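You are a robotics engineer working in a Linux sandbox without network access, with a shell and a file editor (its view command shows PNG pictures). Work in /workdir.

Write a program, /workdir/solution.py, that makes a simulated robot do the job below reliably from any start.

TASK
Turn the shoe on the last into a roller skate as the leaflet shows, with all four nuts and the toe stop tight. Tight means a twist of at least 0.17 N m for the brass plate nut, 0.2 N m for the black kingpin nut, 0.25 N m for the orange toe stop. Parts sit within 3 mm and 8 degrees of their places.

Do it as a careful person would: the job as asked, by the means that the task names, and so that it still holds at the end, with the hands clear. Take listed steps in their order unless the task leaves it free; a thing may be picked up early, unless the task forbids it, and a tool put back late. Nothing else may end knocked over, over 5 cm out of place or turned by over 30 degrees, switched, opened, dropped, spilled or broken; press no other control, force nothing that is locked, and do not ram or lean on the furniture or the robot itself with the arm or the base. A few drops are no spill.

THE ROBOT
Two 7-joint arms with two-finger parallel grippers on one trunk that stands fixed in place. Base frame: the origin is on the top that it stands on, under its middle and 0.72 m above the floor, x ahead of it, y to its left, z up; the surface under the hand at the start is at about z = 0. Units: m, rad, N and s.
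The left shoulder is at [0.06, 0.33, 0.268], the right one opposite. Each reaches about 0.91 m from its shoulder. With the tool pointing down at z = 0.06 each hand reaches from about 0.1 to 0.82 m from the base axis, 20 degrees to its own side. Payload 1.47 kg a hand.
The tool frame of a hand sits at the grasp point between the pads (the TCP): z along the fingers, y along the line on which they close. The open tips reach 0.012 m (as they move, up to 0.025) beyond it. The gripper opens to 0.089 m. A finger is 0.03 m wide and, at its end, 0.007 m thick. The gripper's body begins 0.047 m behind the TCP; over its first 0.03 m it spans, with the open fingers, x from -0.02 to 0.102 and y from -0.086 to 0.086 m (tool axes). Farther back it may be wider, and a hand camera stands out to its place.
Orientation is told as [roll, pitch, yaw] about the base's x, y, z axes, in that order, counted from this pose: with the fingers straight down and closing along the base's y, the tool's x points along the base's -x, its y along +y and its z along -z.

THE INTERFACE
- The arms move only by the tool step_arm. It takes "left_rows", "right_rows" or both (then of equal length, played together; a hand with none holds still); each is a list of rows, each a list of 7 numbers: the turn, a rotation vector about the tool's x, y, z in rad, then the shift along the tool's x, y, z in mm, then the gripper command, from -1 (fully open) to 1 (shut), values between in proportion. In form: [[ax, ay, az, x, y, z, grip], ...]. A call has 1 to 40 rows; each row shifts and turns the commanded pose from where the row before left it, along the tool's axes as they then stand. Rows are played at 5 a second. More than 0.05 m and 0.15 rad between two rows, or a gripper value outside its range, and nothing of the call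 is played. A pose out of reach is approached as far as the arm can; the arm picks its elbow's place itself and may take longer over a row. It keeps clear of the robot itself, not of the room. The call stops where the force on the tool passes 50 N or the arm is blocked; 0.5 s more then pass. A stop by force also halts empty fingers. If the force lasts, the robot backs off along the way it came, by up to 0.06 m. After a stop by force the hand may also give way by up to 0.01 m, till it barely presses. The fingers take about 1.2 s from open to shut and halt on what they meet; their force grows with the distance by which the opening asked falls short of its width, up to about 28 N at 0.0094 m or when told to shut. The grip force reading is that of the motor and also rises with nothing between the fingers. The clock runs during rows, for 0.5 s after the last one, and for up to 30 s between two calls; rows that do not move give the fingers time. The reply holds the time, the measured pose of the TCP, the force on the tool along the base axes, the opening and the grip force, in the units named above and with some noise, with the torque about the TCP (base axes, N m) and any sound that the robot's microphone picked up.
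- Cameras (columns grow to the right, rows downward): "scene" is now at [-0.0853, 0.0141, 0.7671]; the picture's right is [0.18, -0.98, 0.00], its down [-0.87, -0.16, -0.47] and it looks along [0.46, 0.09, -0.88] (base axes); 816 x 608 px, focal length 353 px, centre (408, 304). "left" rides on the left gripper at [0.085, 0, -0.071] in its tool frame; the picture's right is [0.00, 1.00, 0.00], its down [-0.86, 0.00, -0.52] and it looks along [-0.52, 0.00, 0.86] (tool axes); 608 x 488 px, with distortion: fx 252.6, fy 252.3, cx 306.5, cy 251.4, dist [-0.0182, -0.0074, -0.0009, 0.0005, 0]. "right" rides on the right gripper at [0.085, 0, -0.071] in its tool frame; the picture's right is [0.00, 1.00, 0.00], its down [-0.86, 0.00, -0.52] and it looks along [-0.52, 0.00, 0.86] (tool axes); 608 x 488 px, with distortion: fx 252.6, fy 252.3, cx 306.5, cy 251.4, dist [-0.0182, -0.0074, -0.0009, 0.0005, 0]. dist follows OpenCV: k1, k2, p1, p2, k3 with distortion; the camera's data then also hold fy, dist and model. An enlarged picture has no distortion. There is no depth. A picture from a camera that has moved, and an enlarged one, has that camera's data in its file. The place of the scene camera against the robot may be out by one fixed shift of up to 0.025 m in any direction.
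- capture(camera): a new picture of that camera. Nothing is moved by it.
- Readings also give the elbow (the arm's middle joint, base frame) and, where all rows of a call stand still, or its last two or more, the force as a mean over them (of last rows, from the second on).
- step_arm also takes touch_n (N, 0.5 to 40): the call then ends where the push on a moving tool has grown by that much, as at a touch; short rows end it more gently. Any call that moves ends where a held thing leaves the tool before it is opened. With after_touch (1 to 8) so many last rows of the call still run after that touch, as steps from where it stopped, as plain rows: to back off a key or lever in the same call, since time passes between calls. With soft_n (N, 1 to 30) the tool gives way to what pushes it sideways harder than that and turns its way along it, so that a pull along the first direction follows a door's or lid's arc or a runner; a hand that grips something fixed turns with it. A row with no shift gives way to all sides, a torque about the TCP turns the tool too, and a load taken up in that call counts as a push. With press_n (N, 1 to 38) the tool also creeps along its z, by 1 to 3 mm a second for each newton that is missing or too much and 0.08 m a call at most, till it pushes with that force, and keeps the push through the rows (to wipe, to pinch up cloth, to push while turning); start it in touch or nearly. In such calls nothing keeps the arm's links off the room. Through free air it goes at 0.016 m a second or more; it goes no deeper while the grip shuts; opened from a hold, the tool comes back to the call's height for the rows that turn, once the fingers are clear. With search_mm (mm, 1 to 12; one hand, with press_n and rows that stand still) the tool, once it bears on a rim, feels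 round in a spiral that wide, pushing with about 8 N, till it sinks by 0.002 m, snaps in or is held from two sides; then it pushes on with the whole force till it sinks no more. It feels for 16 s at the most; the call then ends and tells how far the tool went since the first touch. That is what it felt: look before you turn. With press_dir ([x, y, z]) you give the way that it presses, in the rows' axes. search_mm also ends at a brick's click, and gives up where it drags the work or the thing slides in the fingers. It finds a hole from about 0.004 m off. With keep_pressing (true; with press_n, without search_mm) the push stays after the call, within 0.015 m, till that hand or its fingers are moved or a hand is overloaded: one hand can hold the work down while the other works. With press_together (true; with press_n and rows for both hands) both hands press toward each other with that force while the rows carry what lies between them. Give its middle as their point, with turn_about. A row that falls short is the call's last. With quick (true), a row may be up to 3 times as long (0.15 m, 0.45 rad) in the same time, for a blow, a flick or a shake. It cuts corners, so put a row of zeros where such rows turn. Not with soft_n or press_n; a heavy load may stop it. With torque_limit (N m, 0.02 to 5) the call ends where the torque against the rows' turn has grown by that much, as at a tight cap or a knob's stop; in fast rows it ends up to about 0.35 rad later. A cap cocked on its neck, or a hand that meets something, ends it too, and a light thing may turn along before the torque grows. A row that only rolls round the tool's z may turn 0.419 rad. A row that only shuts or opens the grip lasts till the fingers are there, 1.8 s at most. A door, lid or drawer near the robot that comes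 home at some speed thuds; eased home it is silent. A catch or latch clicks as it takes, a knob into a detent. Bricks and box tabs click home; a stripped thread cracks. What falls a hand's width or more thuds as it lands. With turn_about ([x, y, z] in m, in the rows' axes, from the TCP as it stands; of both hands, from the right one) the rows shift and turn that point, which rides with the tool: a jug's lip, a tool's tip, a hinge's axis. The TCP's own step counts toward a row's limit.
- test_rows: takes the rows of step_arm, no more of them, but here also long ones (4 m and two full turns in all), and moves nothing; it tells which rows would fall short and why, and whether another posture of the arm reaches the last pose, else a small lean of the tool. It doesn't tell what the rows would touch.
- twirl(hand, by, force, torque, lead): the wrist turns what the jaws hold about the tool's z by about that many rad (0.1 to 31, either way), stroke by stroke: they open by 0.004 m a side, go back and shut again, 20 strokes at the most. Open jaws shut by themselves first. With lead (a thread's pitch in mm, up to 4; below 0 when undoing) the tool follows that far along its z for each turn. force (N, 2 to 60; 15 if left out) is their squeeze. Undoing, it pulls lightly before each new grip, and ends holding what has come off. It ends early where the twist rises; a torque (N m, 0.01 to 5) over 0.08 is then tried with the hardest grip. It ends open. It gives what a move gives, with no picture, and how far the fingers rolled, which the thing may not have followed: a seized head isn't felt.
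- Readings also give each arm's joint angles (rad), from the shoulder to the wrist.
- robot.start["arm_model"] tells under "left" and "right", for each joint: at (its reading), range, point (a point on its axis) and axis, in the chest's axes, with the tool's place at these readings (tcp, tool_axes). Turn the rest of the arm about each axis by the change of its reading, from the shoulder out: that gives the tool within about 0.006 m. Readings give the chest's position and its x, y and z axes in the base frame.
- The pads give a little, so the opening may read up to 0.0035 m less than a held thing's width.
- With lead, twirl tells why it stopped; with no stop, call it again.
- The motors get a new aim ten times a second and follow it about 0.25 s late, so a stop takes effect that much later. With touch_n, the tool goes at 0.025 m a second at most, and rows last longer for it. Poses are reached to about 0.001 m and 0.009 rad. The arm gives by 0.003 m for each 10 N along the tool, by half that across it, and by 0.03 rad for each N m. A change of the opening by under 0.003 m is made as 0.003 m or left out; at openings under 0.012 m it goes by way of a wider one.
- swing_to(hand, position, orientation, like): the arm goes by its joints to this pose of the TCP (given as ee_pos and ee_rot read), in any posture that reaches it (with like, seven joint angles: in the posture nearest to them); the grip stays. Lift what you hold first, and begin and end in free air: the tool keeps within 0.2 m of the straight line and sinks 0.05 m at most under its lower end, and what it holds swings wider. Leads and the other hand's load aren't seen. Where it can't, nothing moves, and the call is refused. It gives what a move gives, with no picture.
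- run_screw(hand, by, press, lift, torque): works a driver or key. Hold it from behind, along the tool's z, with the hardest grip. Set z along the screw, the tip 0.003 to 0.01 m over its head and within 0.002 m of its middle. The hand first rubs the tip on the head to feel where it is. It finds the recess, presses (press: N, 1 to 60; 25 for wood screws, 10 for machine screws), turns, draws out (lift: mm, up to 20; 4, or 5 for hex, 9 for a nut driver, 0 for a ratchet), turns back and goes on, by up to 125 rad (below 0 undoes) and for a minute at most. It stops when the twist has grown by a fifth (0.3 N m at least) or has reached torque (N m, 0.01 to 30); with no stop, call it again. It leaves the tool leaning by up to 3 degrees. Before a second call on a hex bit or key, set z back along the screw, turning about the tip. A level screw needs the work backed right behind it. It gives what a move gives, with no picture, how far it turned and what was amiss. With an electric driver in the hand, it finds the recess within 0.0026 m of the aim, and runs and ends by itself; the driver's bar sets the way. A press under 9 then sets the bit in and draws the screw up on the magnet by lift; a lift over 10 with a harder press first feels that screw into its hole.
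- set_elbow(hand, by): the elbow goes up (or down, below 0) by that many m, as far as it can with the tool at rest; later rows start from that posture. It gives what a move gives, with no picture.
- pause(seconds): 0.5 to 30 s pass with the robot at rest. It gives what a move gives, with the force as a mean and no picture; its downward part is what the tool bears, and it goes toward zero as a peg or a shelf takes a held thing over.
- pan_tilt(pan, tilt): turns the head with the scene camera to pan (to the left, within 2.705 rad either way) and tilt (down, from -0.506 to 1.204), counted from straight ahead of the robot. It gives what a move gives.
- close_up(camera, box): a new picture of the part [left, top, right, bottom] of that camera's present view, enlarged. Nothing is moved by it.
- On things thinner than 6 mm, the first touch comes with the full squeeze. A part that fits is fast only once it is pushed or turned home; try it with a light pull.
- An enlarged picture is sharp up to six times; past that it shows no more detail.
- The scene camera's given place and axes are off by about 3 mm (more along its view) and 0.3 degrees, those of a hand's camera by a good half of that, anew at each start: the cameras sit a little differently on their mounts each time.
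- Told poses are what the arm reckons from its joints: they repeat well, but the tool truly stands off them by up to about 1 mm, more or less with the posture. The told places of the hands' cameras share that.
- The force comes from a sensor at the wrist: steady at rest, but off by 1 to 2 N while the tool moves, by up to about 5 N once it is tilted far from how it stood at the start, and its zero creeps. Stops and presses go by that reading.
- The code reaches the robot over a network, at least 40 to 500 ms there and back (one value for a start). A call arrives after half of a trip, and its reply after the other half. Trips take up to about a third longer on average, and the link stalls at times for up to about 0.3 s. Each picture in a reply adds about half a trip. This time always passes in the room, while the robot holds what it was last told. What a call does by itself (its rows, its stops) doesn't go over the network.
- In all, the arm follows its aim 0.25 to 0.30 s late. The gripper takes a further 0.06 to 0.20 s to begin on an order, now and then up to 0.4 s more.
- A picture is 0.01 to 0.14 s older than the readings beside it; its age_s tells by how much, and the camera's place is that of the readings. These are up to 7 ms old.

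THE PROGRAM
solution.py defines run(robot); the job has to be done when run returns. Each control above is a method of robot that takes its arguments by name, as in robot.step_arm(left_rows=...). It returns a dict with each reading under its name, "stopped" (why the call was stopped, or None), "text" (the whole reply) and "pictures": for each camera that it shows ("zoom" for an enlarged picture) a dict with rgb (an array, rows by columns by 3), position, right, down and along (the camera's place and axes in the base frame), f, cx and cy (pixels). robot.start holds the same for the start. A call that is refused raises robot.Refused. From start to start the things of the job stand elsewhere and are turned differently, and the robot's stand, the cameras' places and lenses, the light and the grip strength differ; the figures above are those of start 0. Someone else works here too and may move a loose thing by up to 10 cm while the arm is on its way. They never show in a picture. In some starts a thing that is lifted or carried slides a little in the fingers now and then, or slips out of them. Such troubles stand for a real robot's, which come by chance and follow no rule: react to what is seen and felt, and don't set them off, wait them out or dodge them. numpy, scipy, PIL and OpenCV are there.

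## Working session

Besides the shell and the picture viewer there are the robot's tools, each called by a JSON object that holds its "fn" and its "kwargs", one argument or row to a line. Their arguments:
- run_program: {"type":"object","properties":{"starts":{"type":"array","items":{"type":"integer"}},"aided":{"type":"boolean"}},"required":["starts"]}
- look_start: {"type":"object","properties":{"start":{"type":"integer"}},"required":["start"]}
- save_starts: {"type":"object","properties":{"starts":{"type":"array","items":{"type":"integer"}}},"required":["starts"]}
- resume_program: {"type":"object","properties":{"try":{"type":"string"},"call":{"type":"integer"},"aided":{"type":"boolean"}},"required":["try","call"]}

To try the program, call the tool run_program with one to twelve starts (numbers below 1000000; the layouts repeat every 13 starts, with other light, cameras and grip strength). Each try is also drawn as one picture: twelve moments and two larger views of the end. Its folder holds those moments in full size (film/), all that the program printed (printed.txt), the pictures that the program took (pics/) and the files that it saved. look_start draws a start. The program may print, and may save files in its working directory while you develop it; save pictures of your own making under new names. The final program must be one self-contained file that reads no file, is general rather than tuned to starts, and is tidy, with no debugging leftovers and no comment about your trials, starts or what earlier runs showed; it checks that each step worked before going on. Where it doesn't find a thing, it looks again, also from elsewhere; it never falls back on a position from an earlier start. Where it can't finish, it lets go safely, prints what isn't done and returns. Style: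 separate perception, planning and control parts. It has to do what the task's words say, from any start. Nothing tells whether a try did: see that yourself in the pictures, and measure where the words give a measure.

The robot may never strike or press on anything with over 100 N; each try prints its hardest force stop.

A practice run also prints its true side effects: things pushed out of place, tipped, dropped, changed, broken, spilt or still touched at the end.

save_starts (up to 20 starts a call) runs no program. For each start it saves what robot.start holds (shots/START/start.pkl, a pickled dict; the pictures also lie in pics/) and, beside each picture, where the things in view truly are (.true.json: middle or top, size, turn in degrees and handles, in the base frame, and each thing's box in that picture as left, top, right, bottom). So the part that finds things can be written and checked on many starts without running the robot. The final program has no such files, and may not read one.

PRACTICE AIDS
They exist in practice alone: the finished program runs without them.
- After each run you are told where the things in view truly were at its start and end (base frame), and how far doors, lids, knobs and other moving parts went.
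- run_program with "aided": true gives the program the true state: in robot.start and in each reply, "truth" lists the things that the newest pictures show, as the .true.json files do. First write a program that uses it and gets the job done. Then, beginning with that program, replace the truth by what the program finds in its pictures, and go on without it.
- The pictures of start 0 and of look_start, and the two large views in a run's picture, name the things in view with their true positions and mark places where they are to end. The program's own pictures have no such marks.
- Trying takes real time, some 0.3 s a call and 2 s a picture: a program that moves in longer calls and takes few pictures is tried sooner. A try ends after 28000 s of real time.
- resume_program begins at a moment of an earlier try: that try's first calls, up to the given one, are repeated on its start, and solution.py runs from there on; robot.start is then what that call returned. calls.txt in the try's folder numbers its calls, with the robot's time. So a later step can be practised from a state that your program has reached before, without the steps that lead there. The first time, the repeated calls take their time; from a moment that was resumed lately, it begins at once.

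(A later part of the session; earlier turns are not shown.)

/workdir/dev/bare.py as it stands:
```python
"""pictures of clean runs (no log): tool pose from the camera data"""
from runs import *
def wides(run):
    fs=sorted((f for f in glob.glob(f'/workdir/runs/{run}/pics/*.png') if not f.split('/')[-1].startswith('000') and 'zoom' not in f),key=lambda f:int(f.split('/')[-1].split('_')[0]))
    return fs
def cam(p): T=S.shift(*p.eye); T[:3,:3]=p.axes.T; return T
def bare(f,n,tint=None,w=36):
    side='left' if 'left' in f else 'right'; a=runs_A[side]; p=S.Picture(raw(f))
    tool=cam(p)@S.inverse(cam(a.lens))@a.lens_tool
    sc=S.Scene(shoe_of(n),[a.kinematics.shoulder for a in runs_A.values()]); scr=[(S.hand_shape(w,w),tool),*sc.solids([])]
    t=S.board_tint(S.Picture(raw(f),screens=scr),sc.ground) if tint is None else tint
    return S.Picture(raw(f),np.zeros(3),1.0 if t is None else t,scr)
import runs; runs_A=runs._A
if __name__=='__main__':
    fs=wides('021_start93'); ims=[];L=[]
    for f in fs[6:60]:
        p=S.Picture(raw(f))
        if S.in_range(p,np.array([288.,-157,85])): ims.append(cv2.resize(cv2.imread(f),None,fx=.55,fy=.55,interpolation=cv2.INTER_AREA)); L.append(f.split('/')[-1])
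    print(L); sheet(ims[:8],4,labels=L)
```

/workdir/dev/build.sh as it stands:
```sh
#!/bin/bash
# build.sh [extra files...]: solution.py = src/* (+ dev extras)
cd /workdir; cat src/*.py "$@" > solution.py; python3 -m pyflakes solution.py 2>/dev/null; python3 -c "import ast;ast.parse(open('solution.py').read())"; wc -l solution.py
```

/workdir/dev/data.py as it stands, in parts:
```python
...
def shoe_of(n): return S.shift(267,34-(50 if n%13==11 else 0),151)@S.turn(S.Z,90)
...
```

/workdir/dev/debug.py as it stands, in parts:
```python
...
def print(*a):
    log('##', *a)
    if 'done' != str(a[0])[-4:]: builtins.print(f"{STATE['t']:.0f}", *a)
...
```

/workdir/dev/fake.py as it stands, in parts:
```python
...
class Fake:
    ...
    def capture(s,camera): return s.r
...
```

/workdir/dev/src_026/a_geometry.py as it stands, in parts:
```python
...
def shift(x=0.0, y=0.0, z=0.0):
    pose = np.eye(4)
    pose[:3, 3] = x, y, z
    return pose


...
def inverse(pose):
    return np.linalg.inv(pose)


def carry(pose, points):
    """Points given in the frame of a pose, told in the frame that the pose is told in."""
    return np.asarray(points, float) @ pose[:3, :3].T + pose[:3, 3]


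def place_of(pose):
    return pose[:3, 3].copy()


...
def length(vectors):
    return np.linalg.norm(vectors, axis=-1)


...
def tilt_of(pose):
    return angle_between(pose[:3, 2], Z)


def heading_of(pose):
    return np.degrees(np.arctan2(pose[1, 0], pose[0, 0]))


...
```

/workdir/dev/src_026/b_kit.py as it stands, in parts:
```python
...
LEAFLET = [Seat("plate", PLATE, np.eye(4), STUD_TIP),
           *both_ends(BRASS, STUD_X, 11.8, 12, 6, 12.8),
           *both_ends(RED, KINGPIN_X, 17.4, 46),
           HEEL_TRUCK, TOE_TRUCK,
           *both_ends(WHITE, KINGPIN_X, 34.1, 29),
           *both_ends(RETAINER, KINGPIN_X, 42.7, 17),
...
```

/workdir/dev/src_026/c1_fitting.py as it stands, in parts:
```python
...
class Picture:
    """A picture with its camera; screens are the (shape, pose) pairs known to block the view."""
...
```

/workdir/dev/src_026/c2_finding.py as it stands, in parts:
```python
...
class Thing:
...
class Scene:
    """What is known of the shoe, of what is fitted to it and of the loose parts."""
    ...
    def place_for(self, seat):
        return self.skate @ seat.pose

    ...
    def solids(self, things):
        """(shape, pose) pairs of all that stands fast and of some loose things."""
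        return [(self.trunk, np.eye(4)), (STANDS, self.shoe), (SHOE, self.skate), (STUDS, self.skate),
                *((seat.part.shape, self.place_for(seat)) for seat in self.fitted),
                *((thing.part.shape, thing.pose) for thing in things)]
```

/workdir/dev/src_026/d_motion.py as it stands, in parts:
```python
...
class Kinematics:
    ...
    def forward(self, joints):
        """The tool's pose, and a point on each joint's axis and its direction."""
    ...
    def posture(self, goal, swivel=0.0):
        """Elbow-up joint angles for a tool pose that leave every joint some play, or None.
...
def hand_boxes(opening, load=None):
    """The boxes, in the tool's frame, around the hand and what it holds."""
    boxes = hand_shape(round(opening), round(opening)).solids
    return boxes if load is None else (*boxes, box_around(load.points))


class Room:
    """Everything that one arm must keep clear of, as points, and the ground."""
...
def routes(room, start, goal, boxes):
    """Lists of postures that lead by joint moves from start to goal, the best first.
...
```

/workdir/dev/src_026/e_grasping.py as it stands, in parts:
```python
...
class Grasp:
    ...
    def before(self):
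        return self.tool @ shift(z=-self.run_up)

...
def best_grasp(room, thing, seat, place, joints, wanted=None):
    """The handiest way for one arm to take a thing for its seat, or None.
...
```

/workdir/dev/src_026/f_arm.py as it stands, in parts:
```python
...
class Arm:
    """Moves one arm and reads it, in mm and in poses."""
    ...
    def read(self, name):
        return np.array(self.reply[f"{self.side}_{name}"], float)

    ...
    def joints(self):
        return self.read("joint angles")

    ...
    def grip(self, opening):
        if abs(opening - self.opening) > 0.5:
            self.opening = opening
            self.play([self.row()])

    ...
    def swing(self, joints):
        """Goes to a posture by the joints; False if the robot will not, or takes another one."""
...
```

```bash
cd /workdir/dev; cat ../runs/026_start101/pics/965_right.json | head -c 700; echo; python3 - <<'E'
from bare import *
np.set_printoptions(precision=0,suppress=True)
for f in wides('026_start101'):
    n=int(f.split('/')[-1].split('_')[0])
    if 820<n<1060:
        side='left' if 'left' in f else 'right'; a=runs_A[side]; p=S.Picture(raw(f))
        tool=cam(p)@S.inverse(cam(a.lens))@a.lens_tool
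        print(f.split('/')[-1], tool[:3,3], round(S.tilt_of(tool@S.DOWN)), round(S.heading_of(tool@S.DOWN)))
E
awk '$1>815 && $1<865' ../runs/026_start101/calls.txt | awk '{printf "%s:%s:%s ", $1,$2,substr($4,1,4)} END{print ""}'; ls ../runs/026_start101/pics | sort -n | tail -3
```

```text
{"position": [0.4969, -0.3659, 0.2211], "right": [0.3428, -0.9394, 0.0033], "down": [-0.8053, -0.2921, 0.5158], "along": [-0.4836, -0.1795, -0.8566], "f": 252.6, "cx": 306.5, "cy": 251.4, "fy": 252.3, "dist": [-0.0182, -0.0074, -0.0009, 0.0005, 0], "model": "radial", "age_s": 0.015}
829_left.png [164. 453. 149.] 0 120
850_left.png [198. 244. 149.] 0 60
861_left.png [230.  78. 349.] 0 80
886_left.png [ 171. -111.  209.] 0 -100
899_left.png [119.  77. 150.] 0 160
919_left.png [473. 300. 150.] 0 -100
929_left.png [278. -64. 349.] 0 20
946_right.png [ 426. -268.  149.] 0 -80
956_right.png [ 228. -383.  149.] 0 -60
965_right.png [ 418. -394.  148.] 0 -160
976_right.png [ 327. -167.  149.] 0 -40
984_right.png [254. -56. 348.] 1 -180
1004_right.png [ 216. -318.  149.] 0 -40
1020_right.png [ 277. -237.  149.] 0 -80
1026_left.png [193. 473. 116.] 0 100
1031_left.png [266.  55. 261.] 0 -180
1033_left.png [265.  54. 261.] 0 1
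1041_left.png [238. 418. 116.] 0 -20
1046_left.png [267.  56. 261.] 0 -179
1048_left.png [265.  54. 261.] 0 1
1056_left.png [330. 243. 279.] 0 -100
1058_left.png [359. -54. 279.] 0 160
816:1333.1:clos 817:1333.7:clos 818:1334.1:clos 819:1334.5:clos 820:1335.6:clos 821:1340.9:swin 822:1342.2:swin 823:1342.5:capt 824:1343.3:clos 825:1343.7:clos 826:1344.7:clos 827:1345.3:clos 828:1346.0:clos 829:1346.6:clos 830:1347.6:clos 831:1348.0:clos 832:1348.8:clos 833:1349.7:clos 834:1352.0:swin 835:1354.9:swin 836:1355.2:capt 837:1356.0:clos 838:1356.6:clos 839:1357.5:clos 840:1358.1:clos 841:1358.8:clos 842:1359.6:clos 843:1360.3:clos 844:1360.7:clos 845:1361.1:clos 846:1361.5:clos 847:1361.8:clos 848:1362.5:clos 849:1362.9:clos 850:1363.7:clos 851:1364.4:clos 852:1364.8:clos 853:1367.3:swin 854:1370.5:swin 855:1372.2:swin 856:1372.4:capt 857:1373.2:clos 858:1374.2:clos 859:1375.0:clos 860:1375.4:clos 861:1376.3:clos 862:1376.7:clos 863:1377.1:clos 864:1377.5:clos 
1861_left.png
1862_zoom.json
1862_zoom.png
```

```bash
cd /workdir/dev; cat > t_101.py <<'E'
from bare import *
from fake import Fake
import time
np.set_printoptions(precision=2,suppress=True,linewidth=190)
r=Fake(S,10); arms=[S.Arm(r,s) for s in ('left','right')]; a=arms[0]
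sc=S.Scene(shoe_of(10),[a.kinematics.shoulder for a in arms])
mk=lambda p,x,y,z:S.Thing(p,S.shift(x,y,z),0.9)
th=mk(S.WHITE_CUSHION,201,432,17)
sc.loose=[th,mk(S.RETAINER,287,369,21),mk(S.RETAINER,287,431,21),mk(S.BLACK_NUT,404,463,17),mk(S.BLACK_NUT,387,283,17)]
sc.fitted=list(S.LEAFLET[:8]); seat=S.LEAFLET[8]
room=S.Room(a.kinematics,sc.ground,sc.solids([x for x in sc.loose if x is not th])+[(arms[1].parked,np.eye(4))])
for n in (1026,1041):
    p=S.Picture(raw(f'/workdir/runs/026_start101/pics/{n}_left.png')); A=runs_A['left']
    tool=cam(p)@S.inverse(cam(A.lens))@A.lens_tool
    q=a.kinematics.posture(tool); print('view',tool[:3,3],q)
    t0=time.time(); g=S.best_grasp(room,th,seat,sc.place_for(seat),q)
    print(f"c{g.cost:.1f} tilt{S.tilt_of(g.tool@S.DOWN):.0f} lean{S.tilt_of(S.inverse(g.load.pose)@S.DOWN):.0f} op{g.opening} ru{g.run_up}",g.before[:3,3],g.before[:3,2],g.ready,time.time()-t0)
    print('upright',a.kinematics.posture(g.before), 'wrist-shoulder',S.length(S.carry(g.before,S.WRIST)-a.kinematics.shoulder))
    print('route',next(S.routes(room,q,g.ready,S.hand_boxes(g.opening))))
print(a.kinematics.low,a.kinematics.high)
E
grep -n "^WHITE\|^RETAINER\|^BLACK\|^RED" ../src/b_kit.py | cut -c1-80; OMP_NUM_THREADS=1 python3 t_101.py
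```

```text
84:RED = ring("red cushion", 23.8, 12, 9.6, colour((-20, 12), (0.35, 1)), 3)
85:WHITE = ring("white cushion", 21.8, 12, 9.4, colour(saturation=(0, 0.22), val
86:RETAINER = ring("retainer", 25.6, 5, 9.8, colour(saturation=(0, 0.18), value=
87:BLACK = ring("black nut", 24.7, 12.6, 8.5, colour(saturation=(0, 0.45), valueTraceback (most recent call last):
  File "/workdir/dev/t_101.py", line 8, in <module>
    th=mk(S.WHITE_CUSHION,201,432,17)
          ^^^^^^^^^^^^^^^
AttributeError: module 'S' has no attribute 'WHITE_CUSHION'
```

```bash
cd /workdir/dev; sed -i 's/WHITE_CUSHION/WHITE/; s/BLACK_NUT/BLACK/g' t_101.py; OMP_NUM_THREADS=1 python3 t_101.py
```

```text
view [192.71 472.68 115.64] [-0.82 -0.97  0.    3.1   0.    1.02 -2.22]
c2.8 tilt4 lean4 op33.8 ru85 [205.45 432.   123.62] [-0.07  0.   -1.  ] [ 0.41 -1.57 -0.95  2.98 -0.94  1.73  0.28] 14.067853689193726
upright [-0.57 -1.02  0.    3.08 -0.04  1.14 -0.55] wrist-shoulder 217.3968676146911
route [array([ 0.41, -1.57, -0.95,  2.98, -0.94,  1.73,  0.28])]
view [237.84 417.99 115.84] [-0.46 -0.95  0.    3.09  0.    1.01  2.33]
c2.7 tilt4 lean4 op33.8 ru85 [205.3  433.15 123.62] [-0.07 -0.02 -1.  ] [ 0.38 -1.54 -0.95  2.98 -0.92  1.69  0.51] 12.816639423370361
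upright [-0.59 -1.01  0.    3.07 -0.02  1.14 -0.32] wrist-shoulder 219.5400608106378
route [array([ 0.38, -1.54, -0.95,  2.98, -0.92,  1.69,  0.51])]
[-3.05 -2.02 -3.05 -0.05 -3.05 -1.66 -3.05] [3.05 2.06 3.05 3.16 3.05 3.11 3.05]
```

```bash
cd /workdir; cat > dev/x_swing.py <<'E'


def run(robot):
    arm = Arm(robot, "left")
    arm.swing(arm.parking); arm.grip(34)
    for q in ([-0.82,-0.97,0,3.1,0,1.02,-2.22],[0.41,-1.57,-0.95,2.98,-0.94,1.73,0.28],[-0.46,-0.95,0,3.09,0,1.01,2.33],[0.38,-1.54,-0.95,2.98,-0.92,1.69,0.51],[-0.57,-1.02,0,3.08,-0.04,1.14,-0.55]):
        q = np.array(q)
        try: ok = arm.swing(q)
        except Trouble as t: ok = str(t)
        print(ok, arm.reply["t"], arm.reply["stopped"], arm.joints.round(2), place_of(arm.tool).round(), arm.read("elbow"), arm.read("ft_force"), arm.kinematics.forward(q)[1][3].round())
        print([l for l in arm.reply["text"].split("\n") if not l.startswith(('left', 'right', 't:', 'chest', 'head', 'truth'))])
        if ok is not True: robot.capture(camera="scene")
E
dev/build.sh dev/x_swing.py
```

```text
2255 solution.py
```

{"fn": "run_program", "kwargs": {
  "starts": [101],
  "aided": true
}}

```text
start 101: the program ran to its end; ended at 24 s after 9 calls; force stops 0; side effects: none; picture: runs/027_start101/film.png
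truly, at the start (base frame, m): blue skate plate middle [0.412, 0.053, 0.049], turned 90.0 degrees; red truck cushion middle [0.44, 0.305, 0.017], turned 88.0 degrees; skate truck middle [0.193, -0.179, 0.035], turned -9.0 degrees; white truck cushion middle [0.221, 0.358, 0.017], turned 144.0 degrees; cushion retainer middle [0.287, 0.369, 0.021], turned 90.0 degrees; red truck cushion middle [0.39, 0.398, 0.017], turned -78.0 degrees; skate truck middle [0.39, -0.288, 0.035], turned -93.0 degrees; white truck cushion middle [0.201, 0.432, 0.017], turned -60.0 degrees; cushion retainer middle [0.287, 0.431, 0.021], turned 90.0 degrees; green toe spacer middle [0.305, -0.179, 0.016], turned 141.0 degrees; brass plate nut middle [0.463, 0.238, 0.017], turned 2.0 degrees; black kingpin nut middle [0.404, 0.463, 0.017], turned -151.0 degrees; brass plate nut middle [0.462, 0.369, 0.017], turned 178.0 degrees; black kingpin nut middle [0.387, 0.283, 0.017], turned -166.0 degrees; orange toe stop middle [0.372, -0.122, 0.027], turned -170.0 degrees; skate shoe middle [0.267, 0.05, 0.09], turned 90.0 degrees
truly, at the end (base frame, m): blue skate plate middle [0.412, 0.053, 0.049], turned 90.0 degrees; red truck cushion middle [0.44, 0.305, 0.017], turned 88.0 degrees; skate truck middle [0.193, -0.179, 0.035], turned -9.0 degrees; white truck cushion middle [0.221, 0.358, 0.017], turned 144.0 degrees; cushion retainer middle [0.287, 0.369, 0.021], turned 90.0 degrees; red truck cushion middle [0.39, 0.398, 0.017], turned -78.0 degrees; skate truck middle [0.39, -0.288, 0.035], turned -93.0 degrees; white truck cushion middle [0.201, 0.432, 0.017], turned -60.0 degrees; cushion retainer middle [0.287, 0.431, 0.021], turned 90.0 degrees; green toe spacer middle [0.305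, -0.179, 0.016], turned 141.0 degrees; brass plate nut middle [0.463, 0.238, 0.017], turned 2.0 degrees; black kingpin nut middle [0.404, 0.463, 0.017], turned -151.0 degrees; brass plate nut middle [0.462, 0.369, 0.017], turned 178.0 degrees; black kingpin nut middle [0.387, 0.283, 0.017], turned -166.0 degrees; orange toe stop middle [0.372, -0.122, 0.027], turned -170.0 degrees; skate shoe middle [0.267, 0.05, 0.09], turned 90.0 degrees
True 8.9 None [-0.8  -0.97 -0.03  3.1  -0.03  1.02 -2.2 ] [192. 471. 114.] [-0.0902  0.179   0.4761] [0.3 0.  0.3] [-85. 175. 477.]
[]
the left arm was stopped on its way 13.0 stopped (left hand): the arm was blocked (forearm on something outside); the commanded pose is now the measured one [ 0.13 -1.37 -0.75  3.01 -0.74  1.53 -0.18] [197. 440. 136.] [-0.2119  0.4011  0.365 ] [-0.1  0.1  0. ] [-192.  486.  299.]
['the left forearm leant on something, up to 47 N', 'hardest press of base, trunk or arm so far: 44 N', 'stops so far: 1', 'stopped (left hand): the arm was blocked (forearm on something outside); the commanded pose is now the measured one']
True 17.1 None [-0.47 -0.95  0.02  3.09  0.01  1.01  2.32] [237. 417. 114.] [-0.1241  0.2361  0.482 ] [ 0.2 -0.2  0.4] [-126.  238.  481.]
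['hardest press of base, trunk or arm so far: 44 N', 'stops so far: 1']
the left arm was stopped on its way 20.7 stopped (left hand): the arm was blocked (forearm on something outside); the commanded pose is now the measured one [ 0.17 -1.36 -0.76  3.   -0.73  1.5   0.67] [205. 430. 135.] [-0.208   0.4119  0.3669] [ 0.3 -0.1 -0.1] [-195.  478.  308.]
['the left forearm leant on something, up to 29 N', 'hardest press of base, trunk or arm so far: 44 N', 'stops so far: 2', 'stopped (left hand): the arm was blocked (forearm on something outside); the commanded pose is now the measured one']
True 23.4 None [-0.57 -1.02  0.    3.08 -0.04  1.14 -0.55] [206. 432. 123.] [-0.1271  0.21    0.4659] [0.  0.  0.2] [-127.  210.  466.]
['hardest press of base, trunk or arm so far: 44 N', 'stops so far: 2']
```

```bash
cd /workdir; ls runs/027_start101/pics runs/027_start101/film; python3 - <<'E'
import json,glob
for f in glob.glob('/workdir/shots/10/pics/*.true.json'):
    print(f,{t['name'] for t in json.load(open(f))['things']})
E
```

```text
runs/027_start101/film:
00_0s.png
01_5s.png
02_5s.png
03_13s.png
04_13s.png
05_13s.png
06_13s.png
07_21s.png
08_21s.png
09_21s.png
10_21s.png
11_24s.png

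runs/027_start101/pics:
000_left.json
000_left.png
000_right.json
000_right.png
000_scene.json
000_scene.png
007_scene.json
007_scene.png
011_scene.json
011_scene.png
/workdir/shots/10/pics/000_scene.true.json {'red truck cushion', 'white truck cushion', 'black kingpin nut', 'blue skate plate', 'brass plate nut', 'skate truck', 'green toe spacer', 'orange toe stop', 'cushion retainer', 'skate shoe'}
/workdir/shots/10/pics/000_right.true.json {'red truck cushion', 'white truck cushion', 'black kingpin nut', 'blue skate plate', 'brass plate nut', 'skate truck', 'green toe spacer', 'orange toe stop', 'cushion retainer', 'skate shoe'}
/workdir/shots/10/pics/000_left.true.json {'red truck cushion', 'white truck cushion', 'black kingpin nut', 'blue skate plate', 'brass plate nut', 'skate truck', 'green toe spacer', 'orange toe stop', 'cushion retainer', 'skate shoe'}
```

View /workdir/runs/027_start101/film.png

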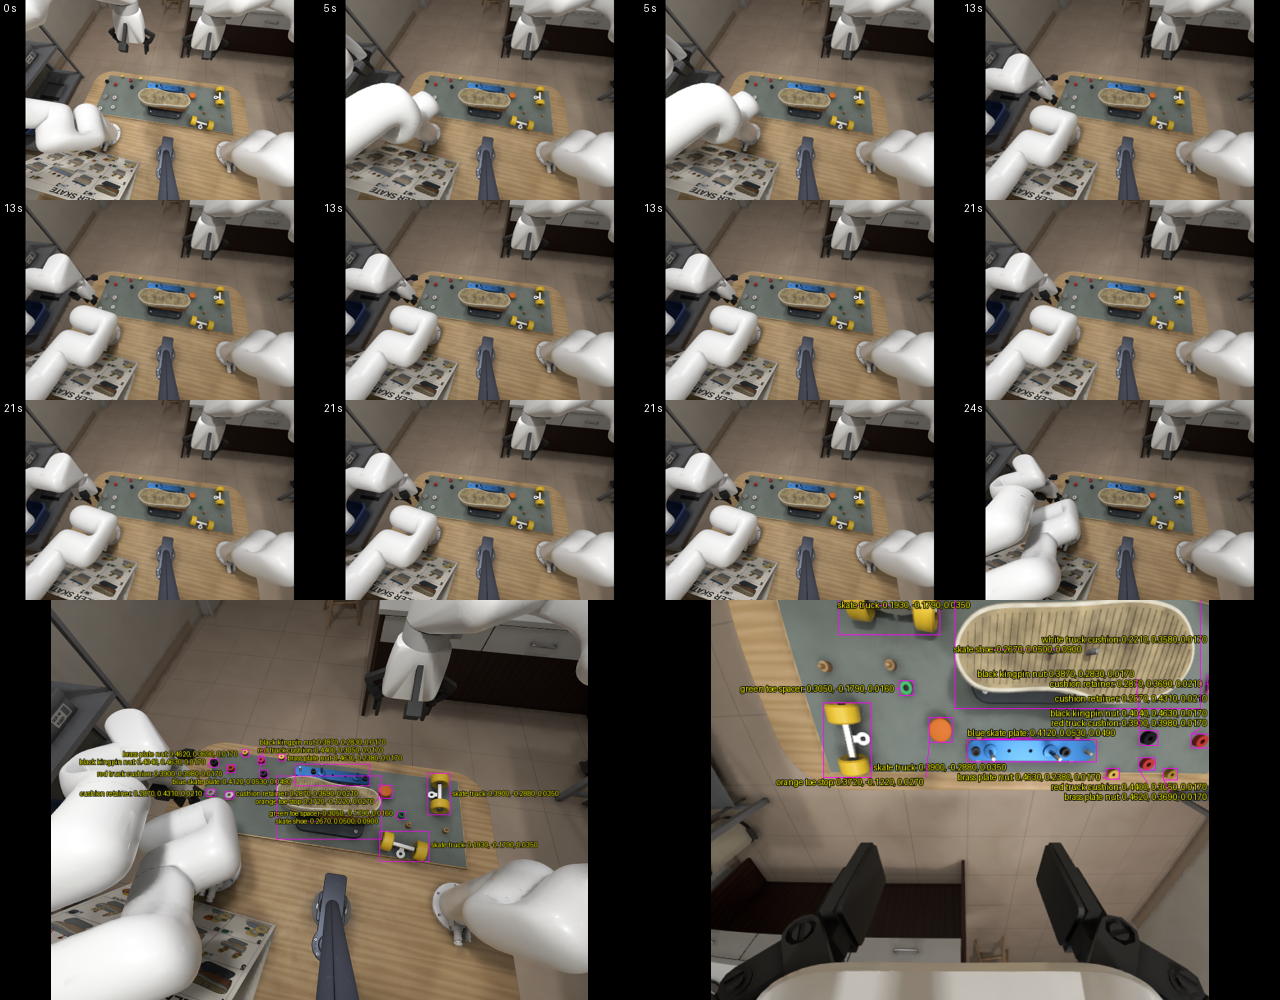

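```bash
cd /workdir; grep -l "leant" runs/*/log.txt runs/*/printed.txt 2>/dev/null | head -40; echo; grep -h -o "the [a-z]* [a-z ]* leant on [a-z ,0-9]*N" runs/*/log.txt | sort | uniq -c | sort -rn | head -30; echo; grep -h -o "hardest press of base, trunk or arm so far: [0-9]* N" runs/*/log.txt | sort | uniq -c; ls runs/*/log.txt | wc -l; ls runs/*/log.txt | cut -d/ -f2 | cut -d_ -f1 | uniq -c
```

```text
runs/015_start37/log.txt
runs/015_start38/log.txt
runs/027_start101/printed.txt

      1 the commanded pose is n the left upper arm leant on something, up to 5 N
      1 the com the right forearm leant on something, up to 28 N

106
      3 011
      1 012
     12 013
      2 014
     12 015
      1 016
     12 017
     12 018
     12 019
     12 020
      2 022
      1 023
     12 024
     12 025
```

```bash
cd /workdir; grep -h -B3 -A1 "leant" runs/015_start37/log.txt runs/015_start38/log.txt | cut -c1-260; echo; grep -c "blocked" runs/*/log.txt | grep -v ":0"; grep -h "blocked" runs/0{17,18,19,20,22,23,24,25}*/log.txt | cut -c1-230 | head; echo; grep -h "stopped on its way" runs/*/printed.txt | sort | uniq -c | sort -rn | head -20; grep -l "stopped on its way" runs/*/printed.txt; grep -h -c "hardest" runs/0{17,18,19,20,22,23,24,25}*/log.txt | sort | uniq -c; grep -h -o "hardest[a-z ,:]*[0-9]* N" runs/*/log.txt | sort | uniq -c
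```

```text
[545 858]   . swing r 0  [203.  211.1 320.2] [  0.   0. -60.] F [0.3 0.9 0.4] Tz -0.02 w 35.6 j7 -0.77 
[546 858]   . swing_to REFUSED it found no way there; nothing moved
[547 861]   . swing r 0  [199.  212.6 319.9] [ 0. -0. 40.] F [0.4 1.  0. ] Tz -0.02 w 35.6 j7 -2.51 
[548 862]   . swing r 0  [284.8 251.1 266.2] [-3.  2.  0.] F [-0.9  1.4 12.7] Tz -0.03 w 36.0 j7 -1.91 stopped (left hand): the arm was blocked (arm near the other arm); the commanded pose is n the left upper arm leant on something, up to 5 N stops so far: 1
[548 862] ## red cushion at the toe: the right arm was stopped on its way
--
[580 923] best_grasp R white cushion c 1.8 at [197.4 323.8  38.9] tilt 8 lean 8 held [ 3.   0.  21.7] op 34 cpu 1.1
[582 929]   . step_ r 3  [202.7 326.8  83.2] [   0.   -8. -150.] F [0.3 1.  0.5] Tz 0.02 w 33.9 j7 0.95 
[583 932]   . step_ r 4 tou7 [199.4 324.2  52.6] [   0.   -8. -150.] F [-0.1  0.6 -0.3] Tz 0.02 w 33.9 j7 1.17 
[584 934]   . step_ r 5 tou4 [200.3 320.5  67.7] [   0.   -8. -150.] F [-0.1  0.4  0.1] Tz 0.0 w 33.9 j7 1.19 STOP 1 (right hand): the arm was blocked (forearm on something outside); the com the right forearm leant on something, up to 28 N stops so far: 1
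[585 935]   . step_ r 3  [207.5 329.5 123.3] [   0.   -8. -150.] F [-0.2  0.4  0.1] Tz 0.01 w 33.9 j7 1.11  stops so far: 1

runs/015_start37/log.txt:1
runs/015_start38/log.txt:1
runs/017_start44/log.txt:2
runs/017_start48/log.txt:1
[783 1510]   . step_ l 3  [246.4 180.1 209. ] [  3. -23. -18.] F [ 9.   1.7 -1.3] Tz -0.04 w 41.1 j7 -2.29 STOP 3 (left hand): the arm was blocked; the commanded pose is now the measured  stops so far: 1
[784 1512]   . step_ l 3  [236.8 190.  222.7] [  6. -19. -19.] F [ 2.  14.6 -7.5] Tz 0.04 w 41.1 j7 -2.32 STOP 3 (left hand): the arm was blocked; the commanded pose is now the measured  stops so far: 2
[673 1217]   . step_ r 3  [263.  144.7 241.3] [  2.   4. 102.] F [  2.2   6.4 -16.6] Tz 0.01 w 41.3 j7 2.54 STOP 3 (right hand): the arm was blocked; the commanded pose is now the measured stops so far: 1

      6 white cushion at the toe: the left arm was stopped on its way
      1 white cushion at the heel: the left arm was stopped on its way
      1 the left arm was stopped on its way 20.7 stopped (left hand): the arm was blocked (forearm on something outside); the commanded pose is now the measured one [ 0.17 -1.36 -0.76  3.   -0.73  1.5   0.67] [205. 430. 135.] [-0.208   0.4119  0.3669] [ 0.3 -0.1 -0.1] [-195.  478.  308.]
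      1 the left arm was stopped on its way 13.0 stopped (left hand): the arm was blocked (forearm on something outside); the commanded pose is now the measured one [ 0.13 -1.37 -0.75  3.01 -0.74  1.53 -0.18] [197. 440. 136.] [-0.2119  0.4011  0.365 ] [-0.1  0.1  0. ] [-192.  486.  299.]
      1 red cushion at the toe: the left arm was stopped on its way
      1 862 red cushion at the toe: the right arm was stopped on its way
      1 802 black nut at the heel: the right arm was stopped on its way
      1 800 black nut at the heel: the right arm was stopped on its way
      1 774 black nut at the heel: the left arm was stopped on its way
      1 715 black nut at the heel: the right arm was stopped on its way
runs/015_start29/printed.txt
runs/015_start37/printed.txt
runs/021_start100/printed.txt
runs/026_start101/printed.txt
runs/027_start101/printed.txt
     75 0
     24 hardest at 50 N
      9 hardest at 55 N
      3 hardest at 67 N
```

```bash
cd /workdir; ls runs/013_start13/pics | head -3; python3 - <<'E'
import json,glob
import numpy as np, cv2
ims=[]
for n in (0,10,11,5):
    f=f'/workdir/shots/{n}/pics/000_scene.png'
    im=cv2.imread(f); print(n,json.load(open(f[:-3]+'json')))
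    ims.append(im[250:,0:480])
cv2.imwrite('/workdir/dev/m1.png',np.vstack([np.hstack(ims[:2]),np.hstack(ims[2:])]))
E
```

```text
000_left.json
000_left.png
000_right.json
0 {'position': [-0.0853, 0.0141, 0.7671], 'right': [0.1849, -0.9828, 0.0], 'down': [-0.8681, -0.1634, -0.4687], 'along': [0.4607, 0.0867, -0.8833], 'f': 353.0, 'cx': 408.0, 'cy': 304.0, 'age_s': 0.051}
10 {'position': [-0.085, 0.0079, 0.7667], 'right': [0.1047, -0.9945, 0.0], 'down': [-0.8815, -0.0928, -0.4631], 'along': [0.4605, 0.0485, -0.8863], 'f': 394.1, 'cx': 408.0, 'cy': 304.0, 'age_s': 0.106}
11 {'position': [-0.0849, 0.0022, 0.7664], 'right': [0.0283, -0.9996, 0.0], 'down': [-0.8875, -0.0251, -0.4601], 'along': [0.46, 0.013, -0.8878], 'f': 366.0, 'cx': 408.0, 'cy': 304.0, 'age_s': 0.083}
5 {'position': [-0.0834, 0.0042, 0.7678], 'right': [0.0543, -0.9985, 0.0], 'down': [-0.8782, -0.0478, -0.4759], 'along': [0.4752, 0.0258, -0.8795], 'f': 364.9, 'cx': 408.0, 'cy': 304.0, 'age_s': 0.026}
```

View /workdir/dev/m1.png

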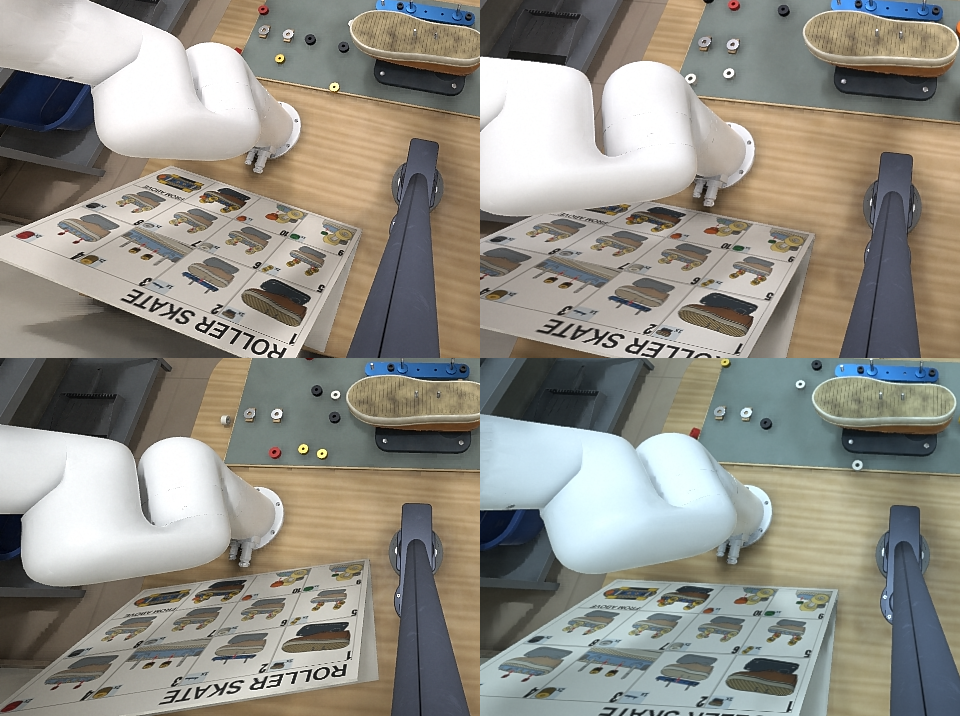

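```bash
cd /workdir; cat runs/021_start100/printed.txt; cat src/b_kit.py | sed -n '95,260p'
```

```text
plate: done
brass nut at the heel: done
brass nut at the toe: done
red cushion at the heel: done
red cushion at the toe: the red cushion left the fingers
red cushion at the toe: the left arm was stopped on its way
red cushion at the toe: done
truck at the heel: done
truck at the toe: done
white cushion at the heel: done
white cushion at the toe: done
retainer at the heel: done
retainer at the toe: done
black nut at the heel: done
black nut at the toe: done
green spacer: the green spacer left the fingers
green spacer: done
toe stop: done


@dataclass(frozen=True, eq=False)
class Seat:
    name: str
    part: Part
    pose: np.ndarray        # in the plate's frame
    entry: float            # how far above the seat the part meets the tip of its pin
    landing: float = 0.0    # how far above the seat a nut comes to rest on its thread
    tips: float = 0.0       # the height of the fingertips that screw it down


def both_ends(part, x, z, *more):
    return [Seat(f"{part.name} at the {end}", part, turn(Z, yaw) @ shift(-x, 0, z), *more)
            for end, yaw in (("heel", 0), ("toe", 180))]


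HEEL_TRUCK, TOE_TRUCK = both_ends(TRUCK, KINGPIN_X + EYE_X, 36, 33)
LEAFLET = [Seat("plate", PLATE, np.eye(4), STUD_TIP),
           *both_ends(BRASS, STUD_X, 11.8, 12, 6, 12.8),
           *both_ends(RED, KINGPIN_X, 17.4, 46),
           HEEL_TRUCK, TOE_TRUCK,
           *both_ends(WHITE, KINGPIN_X, 34.1, 29),
           *both_ends(RETAINER, KINGPIN_X, 42.7, 17),
           *both_ends(BLACK, KINGPIN_X, 51.7, 11.5, 8, 49),
           Seat("green spacer", GREEN, shift(TOE_X, 0, 10.8), 21),
           Seat("toe stop", TOE_STOP, shift(TOE_X, 0, 31.5), 11.5, 6, 38)]

STUDS = Shape(*(pin(6, 0, STUD_TIP, side * STUD_X) for side in (-1, 1)), step=1.0)
SOLE_RIM = np.array([(-125, 0), (-121, -15), (-108, -29), (-90, -37), (-10, -37), (10, -39), (50, -48),
                     (80, -49), (110, -46), (135, -35), (149, -20), (153, -6), (147, 10), (128, 33),
                     (110, 45), (75, 50), (0, 42), (-90, 37), (-108, 29), (-121, 15)])
SOLE = Shape(Prism(SOLE_RIM, (-1, 0)), step=5.0)
FLOOR = BOARD_TOP - SOLE_TOP                             # the board's top in the shoe's frame
SHOE = Shape(Prism(SOLE_RIM * (1.05, 1.14), (-62, 0)), Prism(SOLE_RIM * (0.97, 0.9), (-88, -62)),
             Prism(rounded((-112, 85), (-34, 34), 30), (FLOOR, -88)),
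             Prism(rounded((-101, 101), (-63, 63), 22), (FLOOR, FLOOR + 12)), step=3.5)
PEGS = [(-234.5, -5), (-344.5, -5)]
BATTENS = shift(10.5, -145, FLOOR + 10)                  # the middle between their tops
RESTS = [*(Box((x - 5, x + 5), (-170, -120), (FLOOR, FLOOR + 10)) for x in (-84.5, 105.5)),    # battens
         *(Box((x - 8, x + 8), (-37, -3), (FLOOR, FLOOR + 7.5)) for x in (335, 397))]          # blocks
STANDS = Shape(*RESTS, *(tube(diameter, FLOOR, FLOOR + height, shift(*peg))
                         for peg in PEGS for diameter, height in ((16, 14.5), (7.5, 26))))
SOLE_DECK, PLATE_DECK = Box((-125, 153), (-42, 42), (-1, 0)), Box((-102, 147), (-20, 20), (0, 6))
FOOT_DECK = Box((-94, 94), (-56, 56), (FLOOR, FLOOR + 12))                               # of the last
BOARD = Box(BOARD_X, BOARD_Y, (TABLE_TOP - SOLE_TOP, FLOOR))
BOARD_COLOUR = np.array([122.0, 131.0, 127.0])
TREAD_COLOUR = colour((30, 46), (0.19, 0.33), (0, 999))


class Ground:
    """The table with the board on it, placed by the pose of the shoe."""

    def __init__(self, shoe, plated=False):
        self.shoe, self.back = shoe, inverse(shoe)
        self.rests = [*RESTS, FOOT_DECK, SOLE_DECK, *[PLATE_DECK] * plated]

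    def over(self, box, points, margin=0.0):
        local = carry(self.back, points)[..., :2]
        return ((local > box.low[:2] - margin) & (local < box.high[:2] + margin)).all(-1)

    def level(self, points, margin=0.0, bare=False):
        """The height of the top under each point; a bare one is that of the board or the table."""
        levels = np.full(points.shape[:-1], TABLE_TOP)
        for box in [BOARD] if bare else [BOARD, *self.rests]:
            top = SOLE_TOP + box.high[2]
            levels = np.maximum(levels, top * (self.over(box, points, margin) & (points[..., 2] > top - 50)))
        return levels

    def outward(self, place):
        """The level direction from the board to a place at or beyond its rim."""
        local = carry(self.back, place)
        return self.shoe[:3, :3] @ unit((local - np.clip(local, BOARD.low + 15, BOARD.high - 15)) * (1, 1, 0))

    def gap(self, shape, pose):
        """How far a shape could sink from a pose."""
        points = carry(pose, shape.skin)
        return (points[:, 2] - self.level(points, -1.5)).min()


CAMERA_PLACE = np.array([85.0, 0.0, -71.0])              # in the tool's frame
WIDEST_OPENING = 89.0


def finger_reach(opening):
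    """How far the fingertips stand out beyond the TCP."""
    return np.sqrt(55.0 ** 2 - (opening / 2 - 9) ** 2) - 30.3


@lru_cache(maxsize=None)
def hand_shape(narrow, wide):
    """The room that the hand takes while its opening goes from narrow to wide."""
    tip, root, inner, outer = finger_reach(narrow), finger_reach(wide), narrow / 2, wide / 2
    finger = [((-15.5, 15.5), (inner, outer + 7), (root - 38, tip)),
              ((-8.5, 8.5), (inner, outer + 14), (root - 38, tip - 9)),
              ((-14.5, 14.5), (inner, outer + 16.5), (root - 44, tip - 38)),
              ((-14.5, 14.5), (min(inner, 15), outer + 22), (root - 49, tip - 44)),
              ((-14.5, 14.5), (min(inner, 10), outer + 34), (-47, tip - 49)),
              ((-8.0, 8.0), (inner, min(outer + 53, 87)), (-90, tip - 59))]
    body = [((-23, 31), (-53, 53), (-90, -46)), ((-38, 38), (-53, 53), (-155, -90)),
            ((-56, -23), (-19, 19), (-122, -78)), ((73, 111), (-22, 22), (-101, -62)),
            ((31, 80), (-8, 8), (-128, -85)), ((-42, 42), (-42, 42), (-290, -155))]
    return Shape(*(Box(x, np.multiply(y, side), z) for x, y, z in finger for side in (-1, 1)),
                 *(Box(*limits) for limits in body))
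```

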